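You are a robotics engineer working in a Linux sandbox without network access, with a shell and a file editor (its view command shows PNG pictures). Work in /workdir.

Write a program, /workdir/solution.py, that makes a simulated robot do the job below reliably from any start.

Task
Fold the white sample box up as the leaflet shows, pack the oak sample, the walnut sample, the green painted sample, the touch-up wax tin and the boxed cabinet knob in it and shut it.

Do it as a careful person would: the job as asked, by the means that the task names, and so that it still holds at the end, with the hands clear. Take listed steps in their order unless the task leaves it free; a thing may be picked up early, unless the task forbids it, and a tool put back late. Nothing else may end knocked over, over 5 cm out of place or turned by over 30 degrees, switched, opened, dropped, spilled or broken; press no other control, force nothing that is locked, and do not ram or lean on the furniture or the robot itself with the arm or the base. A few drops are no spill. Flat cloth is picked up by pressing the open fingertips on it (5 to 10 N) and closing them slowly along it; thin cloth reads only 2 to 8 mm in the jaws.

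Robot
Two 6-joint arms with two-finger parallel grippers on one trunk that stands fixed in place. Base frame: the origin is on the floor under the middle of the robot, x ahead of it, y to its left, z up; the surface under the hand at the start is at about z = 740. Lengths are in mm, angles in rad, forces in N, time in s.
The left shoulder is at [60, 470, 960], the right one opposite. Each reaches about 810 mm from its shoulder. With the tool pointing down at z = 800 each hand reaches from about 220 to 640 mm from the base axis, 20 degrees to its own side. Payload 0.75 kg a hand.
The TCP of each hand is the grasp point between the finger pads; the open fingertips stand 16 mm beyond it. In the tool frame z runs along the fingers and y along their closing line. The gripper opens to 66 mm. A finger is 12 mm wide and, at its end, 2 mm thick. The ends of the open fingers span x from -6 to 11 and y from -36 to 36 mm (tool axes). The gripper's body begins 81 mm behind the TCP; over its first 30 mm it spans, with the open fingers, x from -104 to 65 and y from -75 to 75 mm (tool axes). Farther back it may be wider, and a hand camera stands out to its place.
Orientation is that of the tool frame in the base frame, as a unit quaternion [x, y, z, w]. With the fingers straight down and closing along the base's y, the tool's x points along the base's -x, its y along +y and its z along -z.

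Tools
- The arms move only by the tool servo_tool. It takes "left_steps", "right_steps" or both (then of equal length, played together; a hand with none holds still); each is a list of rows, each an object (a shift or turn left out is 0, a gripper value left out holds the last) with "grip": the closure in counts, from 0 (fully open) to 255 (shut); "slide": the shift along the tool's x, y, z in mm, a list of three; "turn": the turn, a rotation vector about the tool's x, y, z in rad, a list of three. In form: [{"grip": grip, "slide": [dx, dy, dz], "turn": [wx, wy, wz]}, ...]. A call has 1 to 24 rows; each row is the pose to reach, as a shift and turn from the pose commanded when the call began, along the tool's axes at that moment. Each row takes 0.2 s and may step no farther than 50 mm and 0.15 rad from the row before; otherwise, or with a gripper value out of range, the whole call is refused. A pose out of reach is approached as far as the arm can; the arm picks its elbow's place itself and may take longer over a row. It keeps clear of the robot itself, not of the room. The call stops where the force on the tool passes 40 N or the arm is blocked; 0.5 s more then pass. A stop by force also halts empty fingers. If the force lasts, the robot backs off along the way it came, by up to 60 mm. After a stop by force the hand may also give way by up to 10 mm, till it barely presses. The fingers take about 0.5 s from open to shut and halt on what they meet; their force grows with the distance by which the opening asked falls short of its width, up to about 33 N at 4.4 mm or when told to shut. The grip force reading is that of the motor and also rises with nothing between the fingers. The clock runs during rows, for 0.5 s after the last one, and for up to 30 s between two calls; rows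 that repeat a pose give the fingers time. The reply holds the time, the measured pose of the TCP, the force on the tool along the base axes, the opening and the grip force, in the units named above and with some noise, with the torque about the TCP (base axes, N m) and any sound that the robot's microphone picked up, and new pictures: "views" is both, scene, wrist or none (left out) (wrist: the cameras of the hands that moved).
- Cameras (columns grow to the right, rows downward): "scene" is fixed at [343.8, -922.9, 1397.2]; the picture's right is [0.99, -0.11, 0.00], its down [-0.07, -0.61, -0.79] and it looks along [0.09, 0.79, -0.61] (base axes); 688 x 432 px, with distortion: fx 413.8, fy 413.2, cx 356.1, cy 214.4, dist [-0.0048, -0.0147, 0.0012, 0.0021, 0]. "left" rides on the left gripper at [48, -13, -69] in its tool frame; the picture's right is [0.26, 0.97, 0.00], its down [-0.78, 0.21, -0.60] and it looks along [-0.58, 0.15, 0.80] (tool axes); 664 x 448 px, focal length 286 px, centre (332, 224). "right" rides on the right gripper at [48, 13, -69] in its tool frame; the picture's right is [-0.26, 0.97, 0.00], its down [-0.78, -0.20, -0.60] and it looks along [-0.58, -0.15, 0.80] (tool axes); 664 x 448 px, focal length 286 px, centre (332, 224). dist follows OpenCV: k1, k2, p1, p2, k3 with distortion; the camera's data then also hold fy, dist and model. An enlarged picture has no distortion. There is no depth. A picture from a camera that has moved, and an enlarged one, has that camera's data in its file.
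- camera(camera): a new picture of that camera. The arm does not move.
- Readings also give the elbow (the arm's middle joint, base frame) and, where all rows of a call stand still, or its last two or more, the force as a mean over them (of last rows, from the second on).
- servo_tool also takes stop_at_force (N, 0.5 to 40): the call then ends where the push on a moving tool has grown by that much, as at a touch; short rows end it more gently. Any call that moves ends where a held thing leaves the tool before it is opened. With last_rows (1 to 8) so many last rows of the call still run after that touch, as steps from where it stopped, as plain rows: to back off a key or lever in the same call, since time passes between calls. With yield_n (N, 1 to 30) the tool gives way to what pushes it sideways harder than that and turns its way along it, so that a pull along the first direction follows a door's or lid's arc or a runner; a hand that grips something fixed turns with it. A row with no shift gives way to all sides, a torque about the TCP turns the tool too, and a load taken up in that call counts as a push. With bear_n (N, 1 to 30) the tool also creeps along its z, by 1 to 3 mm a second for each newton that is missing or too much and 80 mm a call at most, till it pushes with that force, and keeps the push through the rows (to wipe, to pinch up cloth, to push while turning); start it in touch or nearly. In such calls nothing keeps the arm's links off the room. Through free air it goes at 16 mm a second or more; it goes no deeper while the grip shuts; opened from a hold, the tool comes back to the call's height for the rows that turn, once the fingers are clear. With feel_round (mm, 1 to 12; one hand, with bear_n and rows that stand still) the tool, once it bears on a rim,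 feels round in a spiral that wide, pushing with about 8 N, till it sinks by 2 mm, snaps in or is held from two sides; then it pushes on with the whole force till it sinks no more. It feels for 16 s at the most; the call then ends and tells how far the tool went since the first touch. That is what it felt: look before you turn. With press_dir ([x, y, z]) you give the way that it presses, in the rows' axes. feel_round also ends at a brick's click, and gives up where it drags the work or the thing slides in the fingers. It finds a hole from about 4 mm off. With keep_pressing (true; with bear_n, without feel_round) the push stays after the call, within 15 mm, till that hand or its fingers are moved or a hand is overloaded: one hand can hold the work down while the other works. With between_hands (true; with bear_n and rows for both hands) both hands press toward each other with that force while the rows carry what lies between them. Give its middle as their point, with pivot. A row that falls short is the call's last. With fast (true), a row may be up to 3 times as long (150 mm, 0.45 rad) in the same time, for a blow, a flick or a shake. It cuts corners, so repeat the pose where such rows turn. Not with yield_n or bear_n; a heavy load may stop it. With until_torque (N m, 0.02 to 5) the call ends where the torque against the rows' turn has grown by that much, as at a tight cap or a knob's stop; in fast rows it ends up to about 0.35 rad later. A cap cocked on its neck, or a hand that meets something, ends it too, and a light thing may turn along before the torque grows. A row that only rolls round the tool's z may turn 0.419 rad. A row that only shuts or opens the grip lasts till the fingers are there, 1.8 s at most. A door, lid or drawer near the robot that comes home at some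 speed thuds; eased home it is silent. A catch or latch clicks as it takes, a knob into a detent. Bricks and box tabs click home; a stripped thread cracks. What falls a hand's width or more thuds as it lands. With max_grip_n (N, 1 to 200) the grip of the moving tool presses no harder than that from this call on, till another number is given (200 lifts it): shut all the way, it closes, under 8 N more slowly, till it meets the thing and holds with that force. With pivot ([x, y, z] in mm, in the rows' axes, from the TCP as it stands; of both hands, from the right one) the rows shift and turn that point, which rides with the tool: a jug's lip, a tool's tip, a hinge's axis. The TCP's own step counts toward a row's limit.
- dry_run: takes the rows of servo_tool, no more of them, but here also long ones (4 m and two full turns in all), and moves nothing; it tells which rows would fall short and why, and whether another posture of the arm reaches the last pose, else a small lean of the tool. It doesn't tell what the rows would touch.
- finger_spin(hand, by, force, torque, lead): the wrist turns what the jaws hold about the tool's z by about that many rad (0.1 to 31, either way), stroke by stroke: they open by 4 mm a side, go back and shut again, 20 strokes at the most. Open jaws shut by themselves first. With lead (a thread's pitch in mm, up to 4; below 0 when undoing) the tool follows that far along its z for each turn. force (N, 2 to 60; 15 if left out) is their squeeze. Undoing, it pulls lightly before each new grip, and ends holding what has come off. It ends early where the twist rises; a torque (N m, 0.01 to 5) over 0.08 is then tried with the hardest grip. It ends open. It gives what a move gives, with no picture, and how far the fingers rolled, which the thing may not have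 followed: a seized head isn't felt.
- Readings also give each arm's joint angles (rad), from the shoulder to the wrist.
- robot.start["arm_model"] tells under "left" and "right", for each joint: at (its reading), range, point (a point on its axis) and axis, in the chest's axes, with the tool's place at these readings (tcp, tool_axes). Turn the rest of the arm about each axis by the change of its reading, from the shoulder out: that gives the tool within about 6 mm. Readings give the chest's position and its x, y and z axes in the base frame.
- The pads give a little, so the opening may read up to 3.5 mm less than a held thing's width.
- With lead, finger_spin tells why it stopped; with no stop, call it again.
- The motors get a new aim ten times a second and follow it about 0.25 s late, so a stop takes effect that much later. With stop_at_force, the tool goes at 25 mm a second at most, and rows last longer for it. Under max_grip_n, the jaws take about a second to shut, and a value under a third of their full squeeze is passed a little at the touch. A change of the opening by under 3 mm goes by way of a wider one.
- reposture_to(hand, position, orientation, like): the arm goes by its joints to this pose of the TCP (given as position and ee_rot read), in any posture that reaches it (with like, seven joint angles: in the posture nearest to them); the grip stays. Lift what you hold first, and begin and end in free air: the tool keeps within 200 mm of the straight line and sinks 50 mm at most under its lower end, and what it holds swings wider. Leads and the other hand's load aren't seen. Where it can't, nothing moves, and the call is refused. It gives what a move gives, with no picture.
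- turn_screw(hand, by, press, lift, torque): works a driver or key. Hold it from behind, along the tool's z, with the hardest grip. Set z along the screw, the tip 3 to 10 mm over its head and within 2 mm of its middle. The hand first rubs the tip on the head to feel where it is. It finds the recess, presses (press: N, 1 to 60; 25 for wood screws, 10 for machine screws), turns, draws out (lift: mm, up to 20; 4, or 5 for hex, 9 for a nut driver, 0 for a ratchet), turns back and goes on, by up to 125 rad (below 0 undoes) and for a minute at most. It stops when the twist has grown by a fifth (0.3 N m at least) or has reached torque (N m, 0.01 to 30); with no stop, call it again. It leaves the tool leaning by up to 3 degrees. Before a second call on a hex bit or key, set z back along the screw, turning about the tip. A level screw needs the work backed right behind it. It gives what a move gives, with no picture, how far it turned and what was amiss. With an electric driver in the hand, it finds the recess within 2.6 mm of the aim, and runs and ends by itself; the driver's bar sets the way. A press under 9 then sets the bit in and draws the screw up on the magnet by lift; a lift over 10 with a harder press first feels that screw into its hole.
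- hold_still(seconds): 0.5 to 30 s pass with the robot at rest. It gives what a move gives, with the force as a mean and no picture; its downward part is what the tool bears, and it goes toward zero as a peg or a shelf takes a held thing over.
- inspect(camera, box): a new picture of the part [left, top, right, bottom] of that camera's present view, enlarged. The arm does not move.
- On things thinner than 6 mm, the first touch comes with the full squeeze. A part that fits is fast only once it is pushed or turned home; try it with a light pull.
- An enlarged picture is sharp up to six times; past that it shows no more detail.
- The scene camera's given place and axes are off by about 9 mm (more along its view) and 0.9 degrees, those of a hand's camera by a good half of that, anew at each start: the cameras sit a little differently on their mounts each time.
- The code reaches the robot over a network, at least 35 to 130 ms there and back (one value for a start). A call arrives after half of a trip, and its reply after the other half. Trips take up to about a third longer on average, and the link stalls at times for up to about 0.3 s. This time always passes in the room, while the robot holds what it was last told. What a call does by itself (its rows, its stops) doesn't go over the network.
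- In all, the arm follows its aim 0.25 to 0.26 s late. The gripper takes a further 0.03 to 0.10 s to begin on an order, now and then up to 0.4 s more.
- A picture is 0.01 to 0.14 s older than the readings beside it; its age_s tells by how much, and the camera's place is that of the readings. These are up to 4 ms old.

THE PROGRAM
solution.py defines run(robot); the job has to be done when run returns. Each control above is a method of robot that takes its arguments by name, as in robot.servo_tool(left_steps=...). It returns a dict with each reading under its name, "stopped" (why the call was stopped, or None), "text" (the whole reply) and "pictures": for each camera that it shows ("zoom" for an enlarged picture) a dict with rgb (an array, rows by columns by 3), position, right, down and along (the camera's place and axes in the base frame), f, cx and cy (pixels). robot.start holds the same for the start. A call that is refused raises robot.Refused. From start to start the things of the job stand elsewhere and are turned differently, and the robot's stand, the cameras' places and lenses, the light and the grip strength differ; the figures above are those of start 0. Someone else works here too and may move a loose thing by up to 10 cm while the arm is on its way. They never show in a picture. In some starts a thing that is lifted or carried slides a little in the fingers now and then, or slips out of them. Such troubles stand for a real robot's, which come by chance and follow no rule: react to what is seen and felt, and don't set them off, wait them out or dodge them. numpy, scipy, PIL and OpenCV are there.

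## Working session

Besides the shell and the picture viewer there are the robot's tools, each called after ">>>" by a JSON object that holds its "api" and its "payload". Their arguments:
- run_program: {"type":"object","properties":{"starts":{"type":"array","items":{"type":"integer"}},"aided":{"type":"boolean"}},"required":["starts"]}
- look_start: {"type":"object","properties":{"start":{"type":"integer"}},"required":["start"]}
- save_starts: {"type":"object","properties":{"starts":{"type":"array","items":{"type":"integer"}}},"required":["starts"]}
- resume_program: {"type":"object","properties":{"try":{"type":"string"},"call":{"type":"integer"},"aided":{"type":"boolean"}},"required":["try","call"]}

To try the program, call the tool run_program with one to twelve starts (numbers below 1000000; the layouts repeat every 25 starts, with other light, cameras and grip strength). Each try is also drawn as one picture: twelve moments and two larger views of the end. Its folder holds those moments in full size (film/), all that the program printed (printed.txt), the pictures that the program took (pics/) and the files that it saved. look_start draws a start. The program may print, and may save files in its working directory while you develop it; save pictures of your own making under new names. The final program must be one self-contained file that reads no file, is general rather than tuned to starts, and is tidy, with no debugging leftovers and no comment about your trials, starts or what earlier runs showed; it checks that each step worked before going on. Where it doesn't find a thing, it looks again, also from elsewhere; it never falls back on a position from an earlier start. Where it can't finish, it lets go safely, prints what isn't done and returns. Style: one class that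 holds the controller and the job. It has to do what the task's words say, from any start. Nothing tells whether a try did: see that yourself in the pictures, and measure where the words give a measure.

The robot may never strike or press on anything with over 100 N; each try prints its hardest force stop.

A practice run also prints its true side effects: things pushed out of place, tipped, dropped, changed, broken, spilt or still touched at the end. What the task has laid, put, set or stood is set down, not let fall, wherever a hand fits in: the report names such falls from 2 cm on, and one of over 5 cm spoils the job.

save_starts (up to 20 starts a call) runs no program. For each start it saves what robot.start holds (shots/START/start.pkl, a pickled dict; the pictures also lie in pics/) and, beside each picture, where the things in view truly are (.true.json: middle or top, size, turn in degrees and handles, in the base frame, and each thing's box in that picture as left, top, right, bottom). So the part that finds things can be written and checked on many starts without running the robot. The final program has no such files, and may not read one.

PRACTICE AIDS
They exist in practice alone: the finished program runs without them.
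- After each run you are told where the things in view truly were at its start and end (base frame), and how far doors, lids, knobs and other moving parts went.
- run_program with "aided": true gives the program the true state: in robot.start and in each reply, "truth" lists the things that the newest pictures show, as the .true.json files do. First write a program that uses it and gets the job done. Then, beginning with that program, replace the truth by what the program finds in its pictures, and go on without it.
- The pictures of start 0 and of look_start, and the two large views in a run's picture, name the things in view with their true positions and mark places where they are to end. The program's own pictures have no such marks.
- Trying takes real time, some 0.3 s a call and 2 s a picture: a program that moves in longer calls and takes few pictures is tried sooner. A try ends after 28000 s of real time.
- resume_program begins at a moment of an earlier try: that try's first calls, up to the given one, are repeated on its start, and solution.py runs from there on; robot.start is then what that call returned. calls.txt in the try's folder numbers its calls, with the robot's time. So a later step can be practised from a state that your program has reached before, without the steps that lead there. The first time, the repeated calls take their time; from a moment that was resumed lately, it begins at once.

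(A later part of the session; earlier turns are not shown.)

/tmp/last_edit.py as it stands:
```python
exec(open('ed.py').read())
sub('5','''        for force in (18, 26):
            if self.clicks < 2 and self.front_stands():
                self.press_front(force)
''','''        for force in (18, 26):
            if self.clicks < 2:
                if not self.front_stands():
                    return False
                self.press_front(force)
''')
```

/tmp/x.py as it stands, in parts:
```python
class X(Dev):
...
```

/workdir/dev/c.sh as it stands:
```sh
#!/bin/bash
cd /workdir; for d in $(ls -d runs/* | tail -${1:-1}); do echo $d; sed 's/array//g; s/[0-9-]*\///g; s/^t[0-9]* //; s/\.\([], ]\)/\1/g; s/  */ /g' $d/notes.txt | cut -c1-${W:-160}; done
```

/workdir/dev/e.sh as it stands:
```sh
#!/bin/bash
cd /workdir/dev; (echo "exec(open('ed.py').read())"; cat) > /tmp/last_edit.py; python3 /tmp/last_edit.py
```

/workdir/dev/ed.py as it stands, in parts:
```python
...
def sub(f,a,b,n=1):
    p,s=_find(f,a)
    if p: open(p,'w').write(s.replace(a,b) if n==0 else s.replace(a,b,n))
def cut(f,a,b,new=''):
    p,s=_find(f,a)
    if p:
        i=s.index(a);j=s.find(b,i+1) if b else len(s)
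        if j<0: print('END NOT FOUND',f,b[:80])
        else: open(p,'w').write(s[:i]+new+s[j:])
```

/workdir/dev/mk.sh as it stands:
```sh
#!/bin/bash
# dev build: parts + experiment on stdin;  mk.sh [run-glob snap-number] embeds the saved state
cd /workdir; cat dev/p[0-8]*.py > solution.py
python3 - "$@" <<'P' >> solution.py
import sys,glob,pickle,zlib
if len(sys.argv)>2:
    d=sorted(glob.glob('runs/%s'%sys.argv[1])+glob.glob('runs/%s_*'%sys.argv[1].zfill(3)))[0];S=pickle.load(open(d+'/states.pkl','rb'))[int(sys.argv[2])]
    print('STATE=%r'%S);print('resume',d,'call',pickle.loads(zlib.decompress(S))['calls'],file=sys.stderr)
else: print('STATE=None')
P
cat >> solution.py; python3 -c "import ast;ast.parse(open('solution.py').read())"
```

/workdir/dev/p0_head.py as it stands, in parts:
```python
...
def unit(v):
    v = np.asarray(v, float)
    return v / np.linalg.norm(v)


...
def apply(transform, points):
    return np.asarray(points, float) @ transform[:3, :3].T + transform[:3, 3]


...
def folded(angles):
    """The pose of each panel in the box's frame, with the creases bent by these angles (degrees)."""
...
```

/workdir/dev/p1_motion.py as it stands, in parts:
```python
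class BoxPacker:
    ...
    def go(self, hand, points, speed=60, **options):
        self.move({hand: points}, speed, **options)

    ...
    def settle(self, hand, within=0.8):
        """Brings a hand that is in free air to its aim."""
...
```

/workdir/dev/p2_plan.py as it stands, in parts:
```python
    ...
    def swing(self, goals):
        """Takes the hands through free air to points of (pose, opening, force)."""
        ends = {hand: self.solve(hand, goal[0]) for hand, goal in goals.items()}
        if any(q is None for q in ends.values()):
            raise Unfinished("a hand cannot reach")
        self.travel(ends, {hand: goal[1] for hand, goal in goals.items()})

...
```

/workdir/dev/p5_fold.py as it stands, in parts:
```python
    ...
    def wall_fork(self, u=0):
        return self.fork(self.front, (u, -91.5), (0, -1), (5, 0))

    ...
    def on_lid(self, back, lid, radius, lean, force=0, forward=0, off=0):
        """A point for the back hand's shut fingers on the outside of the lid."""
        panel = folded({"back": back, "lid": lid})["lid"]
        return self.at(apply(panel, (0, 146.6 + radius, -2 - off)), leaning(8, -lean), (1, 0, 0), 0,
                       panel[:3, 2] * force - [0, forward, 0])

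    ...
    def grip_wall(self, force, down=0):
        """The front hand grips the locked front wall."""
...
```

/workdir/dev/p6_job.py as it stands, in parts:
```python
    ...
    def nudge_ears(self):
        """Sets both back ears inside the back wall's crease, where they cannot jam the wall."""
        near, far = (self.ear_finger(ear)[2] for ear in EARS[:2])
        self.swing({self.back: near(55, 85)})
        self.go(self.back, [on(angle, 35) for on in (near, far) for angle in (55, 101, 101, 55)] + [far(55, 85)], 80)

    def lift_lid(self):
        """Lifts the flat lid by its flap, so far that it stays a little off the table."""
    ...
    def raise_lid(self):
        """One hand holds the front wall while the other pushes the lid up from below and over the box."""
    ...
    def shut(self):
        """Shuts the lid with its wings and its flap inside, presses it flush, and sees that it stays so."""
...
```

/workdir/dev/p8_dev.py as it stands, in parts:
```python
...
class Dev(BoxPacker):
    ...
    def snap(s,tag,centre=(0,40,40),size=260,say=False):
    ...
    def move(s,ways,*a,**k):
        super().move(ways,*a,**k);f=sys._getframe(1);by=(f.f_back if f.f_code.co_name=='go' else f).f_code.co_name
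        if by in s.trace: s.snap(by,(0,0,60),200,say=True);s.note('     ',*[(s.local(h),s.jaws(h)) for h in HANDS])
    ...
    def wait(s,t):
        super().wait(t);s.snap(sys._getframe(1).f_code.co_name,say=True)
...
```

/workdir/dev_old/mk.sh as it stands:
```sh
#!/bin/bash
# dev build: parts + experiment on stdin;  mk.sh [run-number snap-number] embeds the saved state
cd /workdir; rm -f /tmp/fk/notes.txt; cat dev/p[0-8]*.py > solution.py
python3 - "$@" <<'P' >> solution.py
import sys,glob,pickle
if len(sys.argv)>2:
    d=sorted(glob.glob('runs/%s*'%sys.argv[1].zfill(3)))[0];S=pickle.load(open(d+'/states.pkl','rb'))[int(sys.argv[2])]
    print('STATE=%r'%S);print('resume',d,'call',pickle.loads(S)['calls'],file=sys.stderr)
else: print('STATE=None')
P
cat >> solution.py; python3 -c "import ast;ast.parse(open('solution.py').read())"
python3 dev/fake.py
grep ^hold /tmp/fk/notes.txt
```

```bash
cd /workdir/dev; cat p3_see.py p4_look.py
```

```text
    # ------------------------------------------------------------------ pictures

    def camera_at(self, hand, q):
        errors, (rotation, place) = self.errors[hand], MOUNT[hand]
        return self.tip_at(hand, q) @ pose(turn(errors[12:15]) @ turn(rotation), place + errors[15:18] - TIP)

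    def project(self, view, points):
        """Where points show in a view; those behind the camera land far outside it."""
        camera = self.camera_at(view.hand, view.q)
        local = (points - camera[:3, 3]) @ camera[:3, :3]
        return np.where(local[..., 2:] > 15, local[..., :2] / np.maximum(local[..., 2:], 15) * view.f + view.centre, -999)

    def pictures(self, *hands):
        """Views from the cameras of hands that are at rest in free air."""
        self.play({hand: [(self.aim[hand], OPEN, NO_FORCE)] for hand in hands}, views="wrist")
        return [self.last_view(hand) for hand in hands]

    def last_view(self, hand):
        shot, other = self.reading["pictures"][hand], OTHER[hand]
        return SimpleNamespace(hand=hand, q=self.read_joints(hand), rgb=shot["rgb"], f=shot["f"], kinds=None,
                               centre=np.array([shot["cx"], shot["cy"]]) - 0.5,
                               other=(other, self.read_joints(other), self.opening[other]))

    @staticmethod
    def colours(view, blur=1.0):
        """How warm, how red and how light each pixel is."""
        red, green, blue = np.log(cv2.GaussianBlur(np.float32(view.rgb), (0, 0), blur) + 8).transpose(2, 0, 1)
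        return np.dstack([red - blue, red - green - 0.36 * (red - blue), green])

    def learn_camera(self, views):
        """Learns from some views of one camera the table's colour and what the open fingers hide."""
        hand, colours = views[0].hand, np.array([self.colours(view) for view in views])
        lit = colours[colours[..., 2] > np.percentile(colours[..., 2], 95) - 1]
        self.table_colour[hand] = table = np.median(lit[lit[:, 0] > np.percentile(lit[:, 0], 90) - 0.12], axis=0)
        light = np.percentile([view.rgb[..., 0] for view in views], 75, axis=0)
        dark = cv2.morphologyEx(np.uint8(light > 0.72 * np.exp(table[2])), cv2.MORPH_OPEN, np.ones((3, 3))) == 0
        parts = cv2.connectedComponents(np.uint8(dark))[1]
        self.fingers[hand] = dark & np.isin(parts, parts[-1])
        for view in views:
            view.kinds = None

    def kinds(self, view):
        """What each pixel of a view shows, by its colour next to the table's."""
        if view.kinds is None:
            hidden, balls = np.uint8(self.fingers[view.hand]), self.balls(*view.other)
            camera = self.camera_at(view.hand, view.q)
            pixels = np.moveaxis(np.indices(hidden.shape)[::-1], 0, 2)
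            rays = np.dstack([(pixels - view.centre) / view.f, np.ones(hidden.shape)]) @ camera[:3, :3].T
            fall = max(camera[2, 3] - PEDESTAL_TOP, 10)
            hidden[camera[0, 3] + rays[..., 0] * fall / np.maximum(-rays[..., 2], 1e-6) < PEDESTAL_EDGE + 5] = 1
            local = apply(np.linalg.inv(camera), balls[:, :3])
            for pixel, radius, place in zip(self.project(view, balls[:, :3]), balls[:, 3] + 4, local):
                if place[2] > 0.45 * np.linalg.norm(place) and place[2] > 30:
                    cv2.circle(hidden, np.int32(pixel), int(view.f * radius / place[2] * 1.15), 1, -1)
            view.clear = cv2.erode(1 - hidden, np.ones((7, 7)), borderValue=0)
            warm, red, light = (self.colours(view) - self.table_colour[view.hand]).transpose(2, 0, 1)
            view.kinds = view.clear * np.uint8(np.select(
                [warm < -0.68, red < -0.1, (red > 0.045) & (warm > -0.25), light < -0.9, warm > 0.09, warm > -0.15,
                 (warm < -0.25) & (light > -0.45)], [BLUE, GREEN, BROWN, UNKNOWN, YELLOW, BARE, CARD], UNKNOWN))
        return view.kinds

    def from_above(self, view):
        """What a view shows at each cell of the map of the table."""
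        return sample(self.kinds(view), self.project(view, GROUND), cv2.INTER_NEAREST)

    # ------------------------------------------------------------------ seeing the box

    def panel_poses(self):
        poses = folded(self.angles)
        return self.box @ np.array([poses[name] for name in PANELS])

    def first_card(self, eye, points):
        """At what share of the way from the eye to each point the line of sight meets card."""
        nearest = np.full(len(points), np.inf)
        for number, back in enumerate(np.linalg.inv(self.panel_poses()), 1):
            start, ways = apply(back, eye), (points - eye) @ back[:3, :3].T
            share = (1.5 - start[2]) / (ways[:, 2] + 1e-9)
            hit = (share > 0) & (panel_at(start + share[:, None] * ways) == number)
            nearest[hit] = np.minimum(nearest, share)[hit]
        return nearest

    def rims_in_view(self, view, panels):
        """The rim points where white card should end against a brown cut edge, a shaded outer face or the table."""
        rim = RIMS[np.isin(RIMS[:, 0], [list(PANELS).index(name) for name in panels])]
        index, eye = rim[:, 0].astype(int), self.camera_at(view.hand, view.q)[:3, 3]
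        poses = self.panel_poses()[index, :3]
        local, face = np.c_[rim[:, 1:3], np.tile([1.5, 1], (len(rim), 1))], poses[..., 2]
        sight, out = eye - np.einsum("nij,nj->ni", poses, local), np.einsum("nij,nj->ni", poses[..., :2], rim[:, 3:])
        distance, face_shows = np.linalg.norm(sight, axis=1), np.sum(sight * face, axis=1) > 0
        slot = (index == 0) & np.all(np.abs(rim[:, 1:3]) < 88, axis=1)
        cut = slot | (panel_at(rim[:, 1:3] + 2.4 * rim[:, 3:]) == 0)
        cut_shows = cut & (3 * np.sum(out * sight, axis=1) / distance ** 2 * view.f > 1.2)
        local[:, 2] = 3 * (face_shows | cut_shows)
        points = np.einsum("nij,nj->ni", poses, local)
        pixels, across = self.project(view, points), np.where(cut_shows[:, None], -face, out)
        along = self.project(view, points + np.cross(out, face)) - pixels
        scale = np.linalg.norm(along, axis=1) + 1e-9
        normals = along[:, ::-1] * [1, -1] / scale[:, None]
        breadth = np.sum(normals * (self.project(view, points + across) - pixels), axis=1)
        white = self.first_card(eye, points - across * (4 / (np.abs(breadth) + 0.05))[:, None])
        alone = slot | np.isinf(self.first_card(eye, points + 2.4 * out - 1.5 * face))
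        shows = ((cut_shows | np.where(face_shows, alone, face[:, 2] < -0.3)) & (np.abs(breadth) > 0.15)
                 & (np.minimum(self.first_card(eye, points), white) > 1 - 3 / distance) & np.isfinite(white)
                 & (sample(view.clear, pixels[None], cv2.INTER_NEAREST)[0] > 0))
        return SimpleNamespace(index=index[shows], local=local[shows], pixels=pixels[shows],
                               normals=(normals * np.sign(breadth)[:, None])[shows],
                               weights=np.minimum(1, scale / 2)[shows] * np.where(cut, 1, 0.3)[shows])

    def find_rims(self, view, reach, panels=PANELS):
        """Looks across each rim point for the end of the white, up to so many pixels away."""
        self.kinds(view)
        rims = self.rims_in_view(view, panels)
        rims.offsets, rims.found = np.zeros(len(rims.index)), np.zeros(len(rims.index), bool)
        if len(rims.index):
            steps = np.arange(-reach - 3, reach + 3.1, 0.5)
            lines = rims.pixels[:, None] + rims.normals[:, None] * steps[:, None]
            along, image = (rims.normals[:, ::-1] * [1, -1])[:, None], np.float32(view.rgb) + 8
            red, green, blue = (sum(sample(image, lines + k * along) for k in (-2, 0, 2)) / 3 + 1).transpose(2, 0, 1)
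            clear, table = sample(view.clear, lines, cv2.INTER_NEAREST) > 0, self.table_colour[view.hand]
            warm = np.log(red / blue) - table[0]
            likely = (clear[:, :-12] & clear[:, 12:] & (warm[:, :-12] < -0.25) & (warm[:, 9:-3] > warm[:, :-12] + 0.04)
                      & (np.log(green[:, :-12]) > table[2] - 0.7))
            drop = likely * np.minimum(0.5, (blue[:, 3:-9] - blue[:, 9:-3]) / blue[:, :-12])
            steps, rows, slope = steps[6:-6], np.arange(len(lines)), blue[:, 5:-7] - blue[:, 7:-5]
            at = np.argmax(drop * (1 - 0.5 * np.abs(steps) / reach), axis=1)
            rims.found = drop[rows, at] > 0.14
            for _ in range(4):
                at = np.clip(at, 1, len(steps) - 2)
                before, peak, after = around = np.array([slope[rows, at + k] for k in (-1, 0, 1)])
                rims.offsets = steps[at] + np.clip((before - after) / (4 * (before - 2 * peak + after) - 1e-6), -0.5, 0.5)
                at += np.argmax(around, axis=0) - 1
        rims.targets = rims.pixels + rims.normals * rims.offsets[:, None]
        return rims

    def agreement(self, views, panels=PANELS, reach=2.5):
        """How much of these panels' rims is found where it should be, and how much should show."""
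        rims = [self.find_rims(view, reach, panels) for view in views]
        return (sum(r.weights @ (r.found & (np.abs(r.offsets) < reach - 0.4)) for r in rims),
                sum(r.weights.sum() for r in rims))

    def fit(self, views, reaches, creases=(), panels=PANELS, arms=False):
        """Fits the box's pose, some creases and, if asked, the errors of the arms to the rims in the views."""
        box, angles = self.box, dict(self.angles)
        doubt = np.r_[20, 20, 0.1, [6.0] * len(creases), np.tile(ERROR_DOUBT, 2 * arms)]
        state = np.r_[np.zeros(3 + len(creases)), *(self.errors[hand] / ERROR_DOUBT for hand in HANDS if arms)]

        def misses(state):
            x = state * doubt
            self.box = pose(rot_z(x[2]) @ box[:3, :3], box[:3, 3] + [x[0], x[1], 0])
            self.angles.update({name: angles[name] + change for name, change in zip(creases, x[3:])})
            if arms:
                self.errors = dict(zip(HANDS, x[-36:].reshape(2, 18)))
            poses = self.panel_poses()[:, :3]
            return np.concatenate(
                [np.sum((self.project(view, np.einsum("nij,nj->ni", poses[r.index], r.local)) - r.targets) * r.normals, 1)
                 for view, r in zip(views, rims)])

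        for reach in reaches:
            rims = [self.find_rims(view, reach, panels) for view in views]
            weights = np.concatenate([r.weights * r.found / 4 for r in rims])
            miss, spread = misses(state), max(reach / 5, 0.7)
            slopes = np.array([misses(state + step) - miss for step in np.eye(len(state)) / 1000]).T * 1000
            change = np.zeros(len(state))
            for _ in range(5):
                weighted = slopes.T * weights / (spread ** 2 + (miss + slopes @ change) ** 2)
                change = -np.linalg.solve(weighted @ slopes + np.eye(len(state)), weighted @ miss + state)
            state = state + change
            misses(state)

    def match_box(self, views, turns, distance):
        """Finds the box roughly, by its outline on the map, within these turns and this distance."""
        eye = self.camera_at(views[0].hand, views[0].q)[:3, 3]
        chart = sum(np.float32(kinds == CARD) - (kinds == BARE) for kinds in map(self.from_above, views))
        shapes = []
        for placed, panel in zip(self.panel_poses(), PANELS.values()):
            ways = apply(placed, [(*corner, 1.5) for corner in panel[3]]) - eye
            shapes.append((eye + ways * (TABLE - eye[2]) / ways[:, 2:] - self.box[:3, 3])[:, :2])
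        near = np.linalg.norm(GROUND - self.box[:3, 3], axis=2) < distance
        angle, place = best_match(np.sign(chart), shapes, 30, turns, near)
        self.box = pose(rot_z(angle) @ self.box[:3, :3], place)

    # ------------------------------------------------------------------ looking about

    def viewpoint(self, hand, target, distance, out=10, side=0, roll=0):
        """A point from which a hand's camera sees a place, leaning as near to the wish as the arm can, or None."""
        obstacles = self.obstacles()
        for change, farther in sorted(product(range(-40, 50, 10), (0, 40, 90, 160)), key=lambda c: abs(c[0]) + c[1] / 2):
            back = pose(np.eye(3), np.multiply([0.25, 0, -1], distance + farther))
            point = pointing(hand, target, out + change, side, roll) @ back, OPEN, NO_FORCE
            found = self.survey(hand, [point])
            if found and found[1] > 8 and point[0][2, 3] > TABLE + 55 and self.apart(found[0], obstacles) > 25:
                return point
        return None

    def look(self, points):
        """Views from those of these viewpoints that there are, or from as near to them as the arms get."""
        points = {hand: point for hand, point in points.items() if point}
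        if not points:
            return []
        with suppress(Unfinished):
            self.swing(points)
        return self.pictures(*points)

    def overview(self):
        """Views of the whole table from high above it."""
        views = []
        for waist, shoulder in ((0.75, -0.55), (0.1, -0.55), (0.1, -0.15), (0.5, -0.15), (0.95, -0.1)):
            q = np.array([waist, shoulder, 1.55 - shoulder, 0, 1.55, 0])
            self.travel({hand: q * MIRROR[hand] for hand in HANDS}, dict.fromkeys(HANDS, OPEN))
            views += self.pictures(*HANDS)
        return views

    def find_blank(self, views):
        """Finds the flat blank, with its lid to either side; the box's frame is mirrored if it is to the right."""
        options = []
        for way in (1, -1):
            self.box, self.errors = pose(np.diag([1.0, way, 1]), [400, 0, TABLE]), {h: np.zeros(18) for h in HANDS}
            self.match_box(views, np.radians(np.arange(-90, 90, 4)), 260)
            self.fit(views, (35, 35, 25, 25, 15, 15, 8, 4), arms=True)
            found, shown = self.agreement(views)
            options.append((found / (shown + 10), way, self.box, self.errors))
        share, way, self.box, self.errors = max(options)
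        self.back, self.front = HANDS[::way]
        return share > 0.6

    def calibrate(self, views):
        """Views the blank's rim from many sides, and so finds the errors of the arms and their cameras."""
        for hand in HANDS:
            self.rest(OTHER[hand])
            for u, v, *manner in ((-40, -150, 90, 20, 0, 60), (0, -150, 110, 20, -30, 30), (0, 90, 130, 30, 0, 80),
                                  (0, -60, 190, 45, 0, 0), (0, -150, 110, 20, 30, -30), (80, -130, 80, 20, 0, -20),
                                  (40, -170, 80, -5, 0, -90)):
                target = apply(self.box, [u, v if hand == self.front else 160 - v, 0])
                views += self.look({hand: self.viewpoint(hand, target, *manner)})
            self.learn_camera([view for view in views if view.hand == hand])
        self.fit(views, (25, 25, 15, 15, 8, 4, 3), arms=True)
        found, shown = self.agreement(views)
        return found > 0.7 * shown

    def sight_thing(self, name, view):
        """The places where a view shows a thing: rows of how well it fits, and its pose."""
        (kind, *_, height), eye = THINGS[name], self.camera_at(view.hand, view.q)[:3, 3]
        patches = cv2.morphologyEx(np.uint8(self.kinds(view) == kind), cv2.MORPH_OPEN, np.ones((2, 2)))
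        inner, sightings = cv2.erode(view.clear, np.ones((5, 5))), []
        for pixels in outlines(patches):
            rays = np.c_[(pixels - view.centre) / view.f, np.ones(len(pixels))] @ self.camera_at(view.hand, view.q)[:3, :3].T
            seen = np.float32(eye + rays * (TABLE + height - eye[2]) / np.minimum(rays[:, 2:], -0.01))[:, :2].copy()
            area, middle = cv2.contourArea(seen), (seen.min(axis=0) + seen.max(axis=0)) / 2
            if not 500 < area < 9000 or self.on_table(middle) < 0:
                continue

            def misfit(x):
                ways = apply(pose(rot_z(x[2] / 30), [*x[:2], TABLE]), coloured_corners(name)) - eye
                model = cv2.convexHull(np.float32(eye + ways * (TABLE + height - eye[2]) / ways[:, 2:])[:, :2].copy())
                shared = cv2.intersectConvexConvex(model, seen)[0]
                return -min(1, shared / (cv2.contourArea(model) + area - shared))

            guess = min((np.r_[middle, 30 * angle] for angle in np.arange(0, np.pi, 0.1)), key=misfit)
            best = minimize(misfit, guess, method="Nelder-Mead",
                            options={"initial_simplex": guess + 5 * np.eye(4, 3), "xatol": 0.2, "fatol": 0.01})
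            place = pose(rot_z(best.x[2] / 30), [*best.x[:2], TABLE])
            whole = (inner[pixels[:, 1], pixels[:, 0]].all()
                     and self.first_card(eye, apply(place, thing_points(name) * [1.1, 1.1, 1])).min() > 1)
            sightings.append((-best.fun * (1 if whole else 0.7), place))
        return sightings

    def map_table(self, views):
        """Finds the table's outline and the leaflet that stands on it."""
        maps = np.array([self.from_above(view) for view in views])
        blank = panel_at(apply(np.linalg.inv(self.box), GROUND.reshape(-1, 3))).reshape(maps.shape[1:]) > 0
        bare = (maps == BARE).any(axis=0)
        free = cv2.morphologyEx(np.uint8(bare) | cv2.dilate(np.uint8(blank), np.ones((3, 3))), cv2.MORPH_OPEN, np.ones((9, 9)))
        parts = cv2.connectedComponents(free)[1]
        beside = cv2.dilate(np.uint8(blank), np.ones((9, 9))) == 0
        self.table = cv2.convexHull(np.float32(GROUND[(parts == np.median(parts[blank])) & beside, :2]))
        top = cv2.fillConvexPoly(np.zeros_like(free), np.int32(cell_of(self.table)), 1)
        chart = np.float32((maps == CARD).any(axis=0) & ~bare & ~blank) * top - (bare | blank)
        strip = np.array(mirrored([(50, -LEAFLET_WIDTH / 2), (50, LEAFLET_WIDTH / 2)]))
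        angle, place = best_match(chart, [strip], 24, np.radians(np.arange(-30, 31, 1.5)),
                                  cv2.erode(top, np.ones((1, 51))) > 0)
        if chart[tuple(np.int32(cell_of(place))[::-1])] > 0:
            self.leaflet = pose(rot_z(angle), place) @ pose(np.eye(3), [-50, 0, 0])

    def note_things(self, views, names=THINGS, least=0.76):
        """Notes the things that these views show well, and gives their names."""
        noted = []
        for name in names:
            sightings = [sighting for view in views for sighting in self.sight_thing(name, view)]
            quality, place = max(sightings, key=lambda sighting: sighting[0], default=(0, None))
            if quality > least:
                self.things[name] = place
                noted.append(name)
        return noted

    def get_bearings(self):
        """Finds the blank, the errors of the arms, the table and the things."""
        views = self.overview()
        for hand in HANDS:
            self.learn_camera([view for view in views if view.hand == hand])
        if not self.find_blank(views):
            return False
        self.map_table(views)
        if not self.calibrate(list(views)):
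            return False
        self.map_table(views)
        self.note_things(views)
        return True

    def steady_panels(self, creases=()):
        """The panels that hang neither on these creases nor on one that swings free, and are not in deep shade."""
        steady = ["floor"]
        for name, panel in PANELS.items():
            if panel[0] in steady and name not in creases and name not in self.swinging:
                steady.append(name)
        return [name for name in steady if not (self.locked and name in EARS + ["floor"])]

    def follow_box(self, views, panels=None, least=0.6):
        """Fits the box's pose to the views, and keeps the result if enough of these panels' rims is found."""
        before, panels = self.box, panels or self.steady_panels()
        self.fit(views, (25, 25, 12, 6, 3), panels=panels)
        found, shown = self.agreement(views, panels)
        if found < least * shown + 3:
            self.box = before
        return self.box is not before

    def search_box(self, views, panels):
        """Takes the box to be where these panels fit the views best, out of guesses all round its last place."""
        guesses = [pose(rot_z(angle) @ self.box[:3, :3], self.box[:3, 3] + [x, y, 0])
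                   for x, y, angle in product(range(-90, 91, 45), range(-180, 181, 45), (-0.25, 0, 0.25))]

        def share(guess):
            self.box = guess
            self.fit(views, (30, 20, 8), panels=panels)
            found, shown = self.agreement(views, panels, 5)
            return found / (shown + 30)

        share(max(guesses, key=share))

    def edge_on(self, view, name):
        """Whether a panel's rim hides its crease in a view, so that the two cannot be told apart."""
        placed = self.box @ folded(self.angles)[name]
        sight = self.camera_at(view.hand, view.q)[:3, 3] - apply(placed, (*PANELS[name][1], 1.5))
        return abs(unit(sight) @ placed[:3, 2]) < 0.1

    def track_box(self, views, creases=()):
        """Finds the box near its last place, and searches out the angles of these creases."""
        before, panels = self.box, self.steady_panels(creases)
        if not self.follow_box(views, panels):
            self.search_box(views, panels)
            if not self.follow_box(views, panels, 0.5):
                self.box = before
                raise Unfinished("the box is not in sight")
        for name in creases:
            expected, scores = self.angles[name], {}
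            for angle in sorted({*range(-44, 140, 4), expected}):
                if angle >= 0 or name in EARS:
                    self.angles[name] = angle
                    found, shown = self.agreement([view for view in views if not self.edge_on(view, name)], [name], 4)
                    scores[angle] = 1.6 * found - 0.6 * shown - abs(angle - expected) / 25
            self.angles[name] = max(scores, key=scores.get)
        loose = [name for name, angle in self.angles.items() if angle and not (self.locked and name in LOCKED)]
        self.fit(views, (5, 3, 3), [name for name in PANELS if name in loose or name in creases], self.steady_panels())

    def view_box(self, rear=90):
        """Views of the box from both hands, some way off; the back hand aims so far behind its middle."""
        for hand in HANDS:
            self.lift(hand)
        views = self.look({hand: self.viewpoint(hand, apply(self.box, (u, v, 20)), 235, 15)
                           for hand, u, v in ((self.front, -45, -60), (self.back, -15, rear))})
        if not views:
            raise Unfinished("the box is out of the cameras' reach")
        return views

    def watch_box(self, creases=()):
        """Looks where the box is, how these creases stand and where the things are; gives the views."""
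        views = self.view_box(240 if any(name in creases for name in WINGS + ["flap"]) else 90)
        self.track_box(views, creases)
        self.note_things(views)
        return views
```

```bash
cd /workdir/dev; mkdir -p ../dev_old/b93; cp p*.py ../dev_old/b93; ./e.sh <<'E'
cut('6','    def raise_lid(self):','    def shut(self):','''    def raise_lid(self):
        """One hand holds the front wall while the other pushes the lid up from below and over the box."""
        front, back, wall = self.front, self.back, self.wall_fork()
        self.grip_wall(200, 10)
        if "back" not in self.swinging:
            self.nudge_ears()
            self.lift_lid()
        self.swing({back: self.on_lid(25, 0, 260, 30)})
        self.angles.update(back=50, lid=max(40, self.angles["lid"]))
        self.go(back, [self.on_lid(5, 0, 205, 50), self.on_lid(5, 0, 150, 50), self.on_lid(12, 0, 135, 65)]
                + [self.on_lid(*angles, 140, 78, 1) for angles in np.linspace((22, 0), (88, 10), 6)], 100)
        self.go(front, [wall(2, 30, 0, 10, opening=0), *[wall(12, 30, 0, 30)] * 2, wall(12, 75, 0, 30)], 100)
        self.go(front, [wall(50, 70, -30, 10), wall(20, 35, -50, 0), wall(6, 30, -50, 0)], 100)
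        if "lid" in self.swinging:
            # The wings of a lid that is creased already pass the ears only if the back wall goes up first.
            self.go(back, [self.on_lid(50, 40, 40, 60, off=25)]
                    + [self.on_lid(angle, 0, -10, 60, force) for angle, force in ((35, 0), (55, 1), (75, 3), (90, 4))]
                    + [self.on_lid(90, 50, 5, 55, 3, 2), self.on_lid(90, 60, 25, 50, 3, 2)])
        else:
            self.go(back, [self.on_lid(90, angle, 155, 84 - angle / 2, 1.5) for angle in (15, 30, 45, 60, 68)], 80)
            self.swinging.add("lid")
            self.wait(3)
            self.go(back, [self.on_lid(90, 60, 110, 50, 1.5)], 80)
        self.go(back, [self.on_lid(90, 60, 55, 45, 3)], 80)

    def tuck_flap(self):
        """One hand bends the flap back behind the front wall while the other brings the lid down."""
        front, back, wall = self.front, self.back, self.wall_fork()

        def against(lid, flap, depth, force, off=0):
            place = apply(folded({"back": 86, "lid": lid + 6, "flap": flap})["flap"], (0, 319.7 + depth, -off))
            push = force * unit([0, 91.5, 50] - place)
            return wall(-91.5 - place[1], place[2], -62, 0, push[1], -push[2])

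        # The angles of the lid and the flap, how far from its crease the flap is pushed, and how hard.
        stations = ((60, 35, 34, 0), (60, 58, 34, 0), (60, 70, 34, 1), (60, 82, 34, 2), (61, 94, 34, 3.5), (62, 106, 34, 4.5),
                    (64, 108, 34, 4.5), (68, 107, 33, 4.5), (72, 106, 30, 4.5), (76, 102, 26, 4.5), (77, 95, 22, 2))
        self.go(front, [wall(50, 60, -55, 0), wall(45, 150, -62, 0), against(60, 15, 34, 0, 10)], 100)
        self.settle(front)
        self.move({front: [against(*station) for station in stations] + [against(77, 90, 22, 0, 25)],
                   back: [self.on_lid(90, lid, 55, 45, 3, 0.45 * force) for lid, *_, force in stations]
                   + [self.on_lid(90, 84, 55, 45, 6)]}, 25)
        self.angles["lid"] = 54
        self.go(front, [wall(10, 100, -40, 0), wall(-25, 110, -30, 0)])

''')
E
cat ed.py; (cat split.txt; cat <<'E'
def run(robot):
    s=X(robot);X.cuts=(7,9,10);Dev.always=['back','lid','flap'];s.swinging.add('lid')
    s.go(s.back, [s.on_lid(90, 60, 110, 50, 1.5)], 80);s.go(s.back, [s.on_lid(90, 60, 55, 45, 3)], 80);s.tuck_flap()
E
) | ./mk.sh 093_start61 29; grep -n "def shut" -B3 p6_job.py
```

```text
import glob
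def _find(f,a):
    for p in glob.glob('/workdir/dev/p%s*.py'%f)+sorted(glob.glob('/workdir/dev/p[0-6]*.py')):
        s=open(p).read()
        if a in s: return p,s
    print('NOT FOUND',f,a[:80]);return None,None
def sub(f,a,b,n=1):
    p,s=_find(f,a)
    if p: open(p,'w').write(s.replace(a,b) if n==0 else s.replace(a,b,n))
def cut(f,a,b,new=''):
    p,s=_find(f,a)
    if p:
        i=s.index(a);j=s.find(b,i+1) if b else len(s)
        if j<0: print('END NOT FOUND',f,b[:80])
        else: open(p,'w').write(s[:i]+new+s[j:])
276-        self.angles["lid"] = 54
277-        self.go(front, [wall(10, 100, -40, 0), wall(-25, 110, -30, 0)])
278-
279:    def shut(self):resume runs/093_start61 call 467
```

>>> {"api": "resume_program", "payload": {"try": "093_start61", "call": 467, "aided": true}}

```text
start 61: the program ran to its end; ended at 985 s after 16 calls; force stops 0; side effects: sample box lid is still touched; picture: runs/097_start61/film.png
truly, at the start (base frame, mm): white sample box middle [436.0, -127.0, 741.0], turned -2.0 degrees; oak sample middle [339.0, -469.0, 749.0], turned 112.0 degrees; white sample box inside top [436.0, -125.0, 743.0], turned -2.0 degrees; walnut sample middle [495.0, -416.0, 749.0], turned 65.0 degrees; green painted sample middle [584.0, -389.0, 749.0], turned 113.0 degrees; touch-up wax tin middle [333.0, 300.0, 750.0], turned 39.0 degrees; boxed cabinet knob middle [550.0, 458.0, 752.0], turned -107.0 degrees; white sample box left lid wing middle [315.0, 114.0, 741.0], turned to 0.0 degrees (shut 90.0, open 0.0); white sample box left back ear middle [301.0, -5.0, 741.0], turned to 0.0 degrees (shut 90.0, open 0.0); white sample box lid middle [443.0, 107.0, 741.0], turned to 0.0 degrees (shut 90.0, open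 0.0); white sample box back wall middle [440.0, -7.0, 741.0], turned to -0.0 degrees (shut 90.0, open 0.0); white sample box left front ear middle [294.0, -240.0, 741.0], turned to -0.0 degrees (shut 90.0, open 0.0); white sample box lid flap middle [447.0, 216.0, 741.0], turned to 0.0 degrees (shut 90.0, open 0.0); white sample box front wall middle [433.0, -246.0, 741.0], turned to -0.0 degrees (shut 90.0, open 0.0); white sample box wall top middle [432.0, -277.0, 741.0], turned to -0.0 degrees (shut 90.0, open 0.0); white sample box inner wall middle [431.0, -307.0, 741.0], turned to -0.0 degrees (shut 90.0, open 0.0)
truly, at the end (base frame, mm): white sample box middle [384.0, -36.0, 741.0], turned 0.0 degrees; white sample box lid middle [384.0, -29.0, 794.0], turned to 93.5 degrees (shut 90.0, open 0.0); white sample box wall top middle [384.0, -124.0, 797.0], turned to 82.0 degrees (shut 90.0, open 0.0); white sample box back wall middle [384.0, 57.0, 769.0], turned to 87.8 degrees (shut 90.0, open 0.0); white sample box inner wall middle [384.0, -121.0, 770.0], turned to 97.2 degrees (shut 90.0, open 0.0); white sample box lid flap middle [384.0, -116.0, 769.0], turned to 86.3 degrees (shut 90.0, open 0.0); white sample box front wall middle [384.0, -128.0, 769.0], turned to 89.5 degrees (shut 90.0, open 0.0); white sample box left back ear middle [301.0, 53.0, 769.0], turned to 89.6 degrees (shut 90.0, open 0.0); white sample box left lid wing middle [279.0, -32.0, 773.0], turned to 95.9 degrees (shut 90.0, open 0.0); white sample box left side middle [272.0, -36.0, 769.0], turned to 89.5 degrees (shut 90.0, open 0.0); white sample box right lid wing middle [487.0, -32.0, 773.0], turned to 100.6 degrees (shut 90.0, open 0.0); white sample box right side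 middle [495.0, -36.0, 769.0], turned to 91.2 degrees (shut 90.0, open 0.0); leaflet middle [763.0, -105.0, 873.0], turned -92.0 degrees
truly, parts that move: white sample box left lid wing turns from 90 (shut) to 0 (open) degrees: 0 at the start, 0 to 96.2 on the way, 95.9 at the end; white sample box left back ear turns from 90 (shut) to 0 (open) degrees: 0 at the start, 0 to 96 on the way, 89.6 at the end; white sample box lid turns from 90 (shut) to 0 (open) degrees: 0 at the start, 0 to 93.5 on the way, 93.5 at the end; white sample box back wall turns from 90 (shut) to 0 (open) degrees: -0 at the start, -0 to 90.6 on the way, 87.8 at the end; white sample box left front ear turns from 90 (shut) to 0 (open) degrees: -0 at the start, -0 to -0 on the way, -0 at the end; white sample box lid flap turns from 90 (shut) to 0 (open) degrees: 0 at the start, 0 to 116.6 on the way, 86.3 at the end; white sample box front wall turns from 90 (shut) to 0 (open) degrees: -0 at the start, -0 to 89.5 on the way, 89.5 at the end; white sample box wall top turns from 90 (shut) to 0 (open) degrees: -0 at the start, -0 to 82 on the way, 82 at the end
```

```bash
cd /workdir/dev; ./c.sh; (cat split.txt; cat <<'E'
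def run(robot):
    s=X(robot);X.cuts=(1,7,9,10);Dev.always=['back','lid','flap'];s.swinging.add('lid');s.angles['lid']=54
    s.raise_lid();s.snap('r',say=True);s.tuck_flap()
E
) | ./mk.sh 093_start61 32
```

```text
runs/097_start61
#7 4.4 -1.3 0.3 BW86 LID70 FLAP110 ('r', ([ 1, -66, 93])) ('l', ([-4, 38, 87]))
#9 4.4 -1.3 0.3 BW89 LID74 FLAP117 ('r', ([ -2, -68, 75])) ('l', ([-4, 33, 81]))
#10 4.4 -1.3 0.3 BW89 LID77 FLAP116 ('r', ([ -5, -70, 68])) ('l', ([-5, 32, 78]))
#12 4.4 -1.5 0.3 BW88 LID93 FLAP87 ('r', ([ -0, -108, 72])) ('l', ([-5, 33, 63]))resume runs/093_start61 call 484
```

>>> {"api": "resume_program", "payload": {"try": "093_start61", "call": 484, "aided": true}}

```text
start 61: the program ran to its end; ended at 1044 s after 27 calls; force stops 0; side effects: sample box lid is still touched; sample box flap is still touched; picture: runs/098_start61/film.png
truly, at the start (base frame, mm): white sample box middle [436.0, -127.0, 741.0], turned -2.0 degrees; oak sample middle [339.0, -469.0, 749.0], turned 112.0 degrees; white sample box inside top [436.0, -125.0, 743.0], turned -2.0 degrees; walnut sample middle [495.0, -416.0, 749.0], turned 65.0 degrees; green painted sample middle [584.0, -389.0, 749.0], turned 113.0 degrees; touch-up wax tin middle [333.0, 300.0, 750.0], turned 39.0 degrees; boxed cabinet knob middle [550.0, 458.0, 752.0], turned -107.0 degrees; white sample box left lid wing middle [315.0, 114.0, 741.0], turned to 0.0 degrees (shut 90.0, open 0.0); white sample box left back ear middle [301.0, -5.0, 741.0], turned to 0.0 degrees (shut 90.0, open 0.0); white sample box lid middle [443.0, 107.0, 741.0], turned to 0.0 degrees (shut 90.0, open 0.0); white sample box back wall middle [440.0, -7.0, 741.0], turned to -0.0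 degrees (shut 90.0, open 0.0); white sample box left front ear middle [294.0, -240.0, 741.0], turned to -0.0 degrees (shut 90.0, open 0.0); white sample box lid flap middle [447.0, 216.0, 741.0], turned to 0.0 degrees (shut 90.0, open 0.0); white sample box front wall middle [433.0, -246.0, 741.0], turned to -0.0 degrees (shut 90.0, open 0.0); white sample box wall top middle [432.0, -277.0, 741.0], turned to -0.0 degrees (shut 90.0, open 0.0); white sample box inner wall middle [431.0, -307.0, 741.0], turned to -0.0 degrees (shut 90.0, open 0.0)
truly, at the end (base frame, mm): white sample box middle [388.0, -114.0, 741.0], turned 0.0 degrees; oak sample middle [450.0, -143.0, 752.0], turned 89.0 degrees; white sample box inside top [388.0, -112.0, 743.0], turned 0.0 degrees; walnut sample middle [392.0, -143.0, 752.0], turned 88.0 degrees; green painted sample middle [329.0, -141.0, 752.0], turned 90.0 degrees; touch-up wax tin middle [341.0, -69.0, 753.0], turned 38.0 degrees; boxed cabinet knob middle [413.0, -71.0, 755.0], turned -179.0 degrees; white sample box back wall middle [388.0, -7.0, 765.0], turned to 58.0 degrees (shut 90.0, open 0.0); white sample box lid middle [388.0, -20.0, 870.0], turned to 50.6 degrees (shut 90.0, open 0.0); white sample box left back ear middle [305.0, -29.0, 769.0], turned to 96.1 degrees (shut 90.0, open 0.0); white sample box right back ear middle [470.0, -28.0, 768.0], turned to 95.6 degrees (shut 90.0, open 0.0); white sample box lid flap middle [388.0, -66.0, 967.0], turned to 31.8 degrees (shut 90.0, open 0.0); white sample box wall top middle [389.0, -202.0, 797.0], turned to 87.5 degrees (shut 90.0, open 0.0); white sample box right lid wing middle [491.0, -41.0, 867.0], turned to 100.6 degrees (shut 90.0, open 0.0); white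 sample box left lid wing middle [283.0, -42.0, 867.0], turned to 95.6 degrees (shut 90.0, open 0.0); white sample box inner wall middle [389.0, -198.0, 770.0], turned to 91.7 degrees (shut 90.0, open 0.0)
truly, parts that move: white sample box left lid wing turns from 90 (shut) to 0 (open) degrees: 0 at the start, 0 to 95.8 on the way, 95.6 at the end; white sample box left back ear turns from 90 (shut) to 0 (open) degrees: 0 at the start, 0 to 101.9 on the way, 96.1 at the end; white sample box lid turns from 90 (shut) to 0 (open) degrees: 0 at the start, 0 to 56.1 on the way, 50.6 at the end; white sample box back wall turns from 90 (shut) to 0 (open) degrees: -0 at the start, -0 to 90.7 on the way, 58 at the end; white sample box left front ear turns from 90 (shut) to 0 (open) degrees: -0 at the start, -0 to -0 on the way, -0 at the end; white sample box lid flap turns from 90 (shut) to 0 (open) degrees: 0 at the start, 0 to 31.8 on the way, 31.8 at the end; white sample box front wall turns from 90 (shut) to 0 (open) degrees: -0 at the start, -0 to 90.5 on the way, 89.5 at the end; white sample box wall top turns from 90 (shut) to 0 (open) degrees: -0 at the start, -0 to 88.4 on the way, 87.5 at the end
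```

```bash
cd /workdir/dev; ./c.sh
```

```text
runs/098_start61
 v88 confi box 389 -30 -0.4 err 3.8 -1.6 -0.2 WT88 IW91 BW? LID54 FLAP25 ag 17
 #33 r box 389 -30 -0.4 err -16.9 15.0 5.3 tilt11 LBE98 RBE98 WT88 IW92 BW91 LID56 FLAP25
#1 2.8 55.4 -0.6 WT88 IW92 BW67 LID55 FLAP25 ('r', ([ -1, -92, 137])) ('l', ([-3, 42, 85]))
#7 3.1 57.1 -1.1 WT88 IW92 BW67 LID56 FLAP25 ('r', ([ -9, -59, 98])) ('l', ([-5, 38, 86]))
#9 2.0 63.1 -1.1 LBE98 WT88 IW92 BW67 LID56 FLAP25 ('r', ([-11, -61, 80])) ('l', ([-4, 34, 82]))
#10 1.5 67.0 -1.3 LBE100 WT88 IW92 BW67 LID56 FLAP? ('r', ([-13, -64, 72])) ('l', ([-3, 32, 78]))
#12 1.0 71.4 -1.1 LBE102 WT88 IW92 BW68 LID56 FLAP? ('r', ([ -1, -106, 77])) ('l', ([ 1, 36, 66]))
```

```bash
cd /workdir/dev; ./e.sh <<'E'
cut('6','            # The wings of a lid that is creased','        else:','''            # A lid that is creased already is pushed low down, or its wings would land on the ears.
            self.go(back, [self.on_lid(45, 40, 40, 60, off=20)]
                    + [self.on_lid(angle, 52, 20, 60, force, force) for angle, force in np.linspace((35, 0), (90, 2), 5)])
''')
sub('6','''(61, 94, 34, 3.5), (62, 106, 34, 4.5),
                    (64, 108, 34, 4.5), (68, 107, 33, 4.5), (72, 106, 30, 4.5), (76, 102, 26, 4.5), (77, 95, 22, 2))''','''(61, 94, 34, 3.5), (62, 105, 34, 4.5),
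                    (64, 107, 34, 4.5), (68, 105, 33, 4.5), (72, 103, 30, 4.5), (76, 99, 26, 4.5), (77, 93, 22, 2))''')
E
(cat split.txt; cat <<'E'
def run(robot):
    s=X(robot);X.cuts=(1,7,9,10);Dev.always=['back','lid','flap'];s.swinging.add('lid');s.angles['lid']=54
    go=s.go
    def g(h,*a,**k):
        go(h,*a,**k)
        if h==s.back: s.snap('r',say=True)
    X.go=lambda s,*a,**k:g(*a,**k)
    s.raise_lid();s.tuck_flap()
E
) | ./mk.sh 093_start61 32
```

```text
resume runs/093_start61 call 484
```

>>> {"api": "resume_program", "payload": {"try": "093_start61", "call": 484, "aided": true}}

```text
start 61: the program ran to its end; ended at 1042 s after 29 calls; force stops 0; side effects: sample box lid is still touched; picture: runs/099_start61/film.png
truly, at the start (base frame, mm): white sample box middle [436.0, -127.0, 741.0], turned -2.0 degrees; oak sample middle [339.0, -469.0, 749.0], turned 112.0 degrees; white sample box inside top [436.0, -125.0, 743.0], turned -2.0 degrees; walnut sample middle [495.0, -416.0, 749.0], turned 65.0 degrees; green painted sample middle [584.0, -389.0, 749.0], turned 113.0 degrees; touch-up wax tin middle [333.0, 300.0, 750.0], turned 39.0 degrees; boxed cabinet knob middle [550.0, 458.0, 752.0], turned -107.0 degrees; white sample box left lid wing middle [315.0, 114.0, 741.0], turned to 0.0 degrees (shut 90.0, open 0.0); white sample box left back ear middle [301.0, -5.0, 741.0], turned to 0.0 degrees (shut 90.0, open 0.0); white sample box lid middle [443.0, 107.0, 741.0], turned to 0.0 degrees (shut 90.0, open 0.0); white sample box back wall middle [440.0, -7.0, 741.0], turned to -0.0 degrees (shut 90.0, open 0.0); white sample box left front ear middle [294.0, -240.0, 741.0], turned to -0.0 degrees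 (shut 90.0, open 0.0); white sample box lid flap middle [447.0, 216.0, 741.0], turned to 0.0 degrees (shut 90.0, open 0.0); white sample box front wall middle [433.0, -246.0, 741.0], turned to -0.0 degrees (shut 90.0, open 0.0); white sample box wall top middle [432.0, -277.0, 741.0], turned to -0.0 degrees (shut 90.0, open 0.0); white sample box inner wall middle [431.0, -307.0, 741.0], turned to -0.0 degrees (shut 90.0, open 0.0)
truly, at the end (base frame, mm): white sample box middle [383.0, -15.0, 741.0], turned -2.0 degrees; green painted sample middle [324.0, -40.0, 752.0], turned 88.0 degrees; white sample box lid middle [384.0, -8.0, 800.0], turned to 89.1 degrees (shut 90.0, open 0.0); white sample box wall top middle [380.0, -103.0, 797.0], turned to 87.6 degrees (shut 90.0, open 0.0); white sample box lid flap middle [380.0, -116.0, 796.0], turned to 22.1 degrees (shut 90.0, open 0.0); white sample box back wall middle [386.0, 78.0, 769.0], turned to 88.6 degrees (shut 90.0, open 0.0); white sample box inner wall middle [380.0, -99.0, 770.0], turned to 91.7 degrees (shut 90.0, open 0.0); white sample box front wall middle [380.0, -106.0, 769.0], turned to 89.5 degrees (shut 90.0, open 0.0); white sample box left lid wing middle [279.0, -9.0, 779.0], turned to 95.5 degrees (shut 90.0, open 0.0); white sample box left back ear middle [304.0, 77.0, 769.0], turned to 89.6 degrees (shut 90.0, open 0.0); white sample box left side middle [272.0, -11.0, 769.0], turned to 89.2 degrees (shut 90.0, open 0.0); white sample box right lid wing middle [486.0, -16.0, 779.0], turned to 100.6 degrees (shut 90.0, open 0.0); white sample box right side middle [494.0, -18.0, 769.0], turned to 91.1 degrees (shut 90.0, open 0.0); leaflet middle [763.0, -105.0, 873.0], turned -92.0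 degrees
truly, parts that move: white sample box left lid wing turns from 90 (shut) to 0 (open) degrees: 0 at the start, 0 to 95.8 on the way, 95.5 at the end; white sample box left back ear turns from 90 (shut) to 0 (open) degrees: 0 at the start, 0 to 90.2 on the way, 89.6 at the end; white sample box lid turns from 90 (shut) to 0 (open) degrees: 0 at the start, 0 to 89.6 on the way, 89.1 at the end; white sample box back wall turns from 90 (shut) to 0 (open) degrees: -0 at the start, -0 to 90.4 on the way, 88.6 at the end; white sample box left front ear turns from 90 (shut) to 0 (open) degrees: -0 at the start, -0 to -0 on the way, -0 at the end; white sample box lid flap turns from 90 (shut) to 0 (open) degrees: 0 at the start, 0 to 28.5 on the way, 22.1 at the end; white sample box front wall turns from 90 (shut) to 0 (open) degrees: -0 at the start, -0 to 89.7 on the way, 89.5 at the end; white sample box wall top turns from 90 (shut) to 0 (open) degrees: -0 at the start, -0 to 88.4 on the way, 87.6 at the end
```

```bash
cd /workdir/dev; ./c.sh
```

```text
runs/099_start61
 v88 confi box 389 -30 -0.4 err 3.4 -1.5 -0.1 WT88 IW91 BW? LID54 FLAP25 ag 16
 #33 r box 389 -30 -0.4 err 3.3 -0.2 0.0 LBE88 WT88 IW92 BW54 LID56 FLAP25
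 #34 r box 389 -30 -0.4 err 3.4 0.5 -0.1 WT88 IW92 BW90 LID68 FLAP25
 #35 r box 389 -30 -0.4 err 3.4 0.5 -0.1 WT88 IW92 BW88 LID70 FLAP25
#1 3.4 0.5 -0.1 WT88 IW92 BW87 LID71 FLAP25 ('r', ([ -0, -91, 137])) ('l', ([-3, 39, 85]))
#7 5.1 -14.6 1.4 WT88 IW92 BW87 LID80 FLAP28 ('r', ([ -8, -59, 98])) ('l', ([-8, 33, 85]))
#9 5.6 -15.5 1.5 WT88 IW92 BW88 LID86 FLAP28 ('r', ([-12, -62, 80])) ('l', ([-10, 33, 77]))
#10 5.6 -15.5 1.5 WT88 IW92 BW89 LID86 FLAP28 ('r', ([-12, -64, 73])) ('l', ([-9, 32, 72]))
#12 5.6 -15.5 1.5 WT88 IW92 BW88 LID90 FLAP23 ('r', ([ -2, -105, 75])) ('l', ([-7, 31, 67]))
```

```bash
cd /workdir/dev; ./e.sh <<'E'
cut('6','    def raise_lid(self):','    def shut(self):','''    def raise_lid(self, again):
        """One hand holds the front wall while the other pushes the lid up from below and over the box."""
        front, back, wall = self.front, self.back, self.wall_fork()
        self.grip_wall(200, 10)
        if "back" not in self.swinging:
            self.nudge_ears()
            self.lift_lid()
        self.swing({back: self.on_lid(25, 0, 260, 30)})
        self.angles.update(back=50, lid=50)
        self.go(back, [self.on_lid(5, 0, 205, 50), self.on_lid(5, 0, 150, 50), self.on_lid(12, 0, 135, 65)]
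                + [self.on_lid(*angles, 140, 78, 1) for angles in np.linspace((22, 0), (88, 10), 6)], 100)
        self.go(front, [wall(2, 30, 0, 10, opening=0), *[wall(12, 30, 0, 30)] * 2, wall(12, 75, 0, 30)], 100)
        self.go(front, [wall(50, 70, -30, 10), wall(20, 35, -50, 0), wall(6, 30, -50, 0)], 100)
        if again:
            # A lid that is creased already is pushed low down, or its wings would land on the ears.
            self.go(back, [self.on_lid(45, 40, 40, 60, off=20)]
                    + [self.on_lid(angle, 50, 20, 60, force / 2, force) for angle, force in np.linspace((35, 0), (90, 2), 5)])
        else:
            self.go(back, [self.on_lid(90, angle, 155, 84 - angle / 2, 1.5) for angle in (15, 30, 45, 60, 68)], 80)
            self.swinging.add("lid")
            self.wait(3)
            self.go(back, [self.on_lid(90, 60, 110, 50, 1.5)], 80)

    def tuck_flap(self, again):
        """One hand bends the flap back behind the front wall while the other brings the lid down."""
        front, back, wall, spring = self.front, self.back, self.wall_fork(), 1.3 if again else 3

        def against(lid, flap, depth, force, off=0, tilt=-62, below=0):
            place = apply(folded({"back": 86, "lid": lid + 6, "flap": flap})["flap"], (0, 319.7 + depth, -off))
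            push = force * unit([0, 91.5, 50] - place)
            return wall(-91.5 - place[1], place[2] - below, tilt, 0, push[1], -push[2])

        self.go(back, [self.on_lid(90, 60, 55, 45, spring)], 80)
        self.go(front, [wall(50, 60, -55, 0)], 100)
        if again:
            # The flap may have been flattened, so the side of the fingers first creases it anew by its edge.
            way = [against(60, flap, 48, force, 0, -20, 20) for flap, force in np.linspace((30, 0), (110, 4), 6)]
            self.go(front, [wall(35, 110, -20, 0)] + way, 40)
            self.wait(4)
            self.go(front, [way[3], way[2], wall(35, 100, -20, 0)], 40)
        # The angles of the lid and the flap, how far from its crease the flap is pushed, and how hard.
        stations = ((60, 58, 34, 0), (60, 70, 34, 1), (60, 82, 34, 2), (61, 94, 34, 3.5), (62, 105, 34, 4.5),
                    (64, 107, 34, 4.5), (68, 105, 33, 4.5), (72, 103, 30, 4.5), (76, 99, 26, 4.5), (77, 93, 22, 2))
        self.go(front, [wall(35, 130, -62, 0), against(60, 55, 34, 0, 25)], 100)
        self.settle(front)
        self.move({front: [against(*station) for station in stations] + [against(77, 90, 22, 0, 25)],
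                   back: [self.on_lid(90, lid, 55, 45, spring, 0.45 * force) for lid, *_, force in stations]
                   + [self.on_lid(90, 84, 55, 45, 6)]}, 25)
        self.go(front, [wall(10, 100, -40, 0), wall(-25, 110, -30, 0)])

''')
sub('6','''            self.raise_lid()
            self.tuck_flap()
''','''            again = "lid" in self.swinging
            self.raise_lid(again)
            self.tuck_flap(again)
''')
sub('8','''    def wait(s,t):''','''    def settle(s,*a):
        super().settle(*a)
        if sys._getframe(1).f_code.co_name=='tuck_flap': A=Dev.always;Dev.always=['back','lid','flap'];s.snap('pretuck',say=True);Dev.always=A
    def wait(s,t):''')
E
(cat split.txt; cat <<'E'
def run(robot):
    s=X(robot);X.cuts=(6,9);Dev.always=['back','lid','flap'];s.swinging.add('lid');s.angles['lid']=50
    s.raise_lid(True);s.snap('r',say=True);s.tuck_flap(True)
E
) | ./mk.sh 093_start61 32
```

```text
resume runs/093_start61 call 484
```

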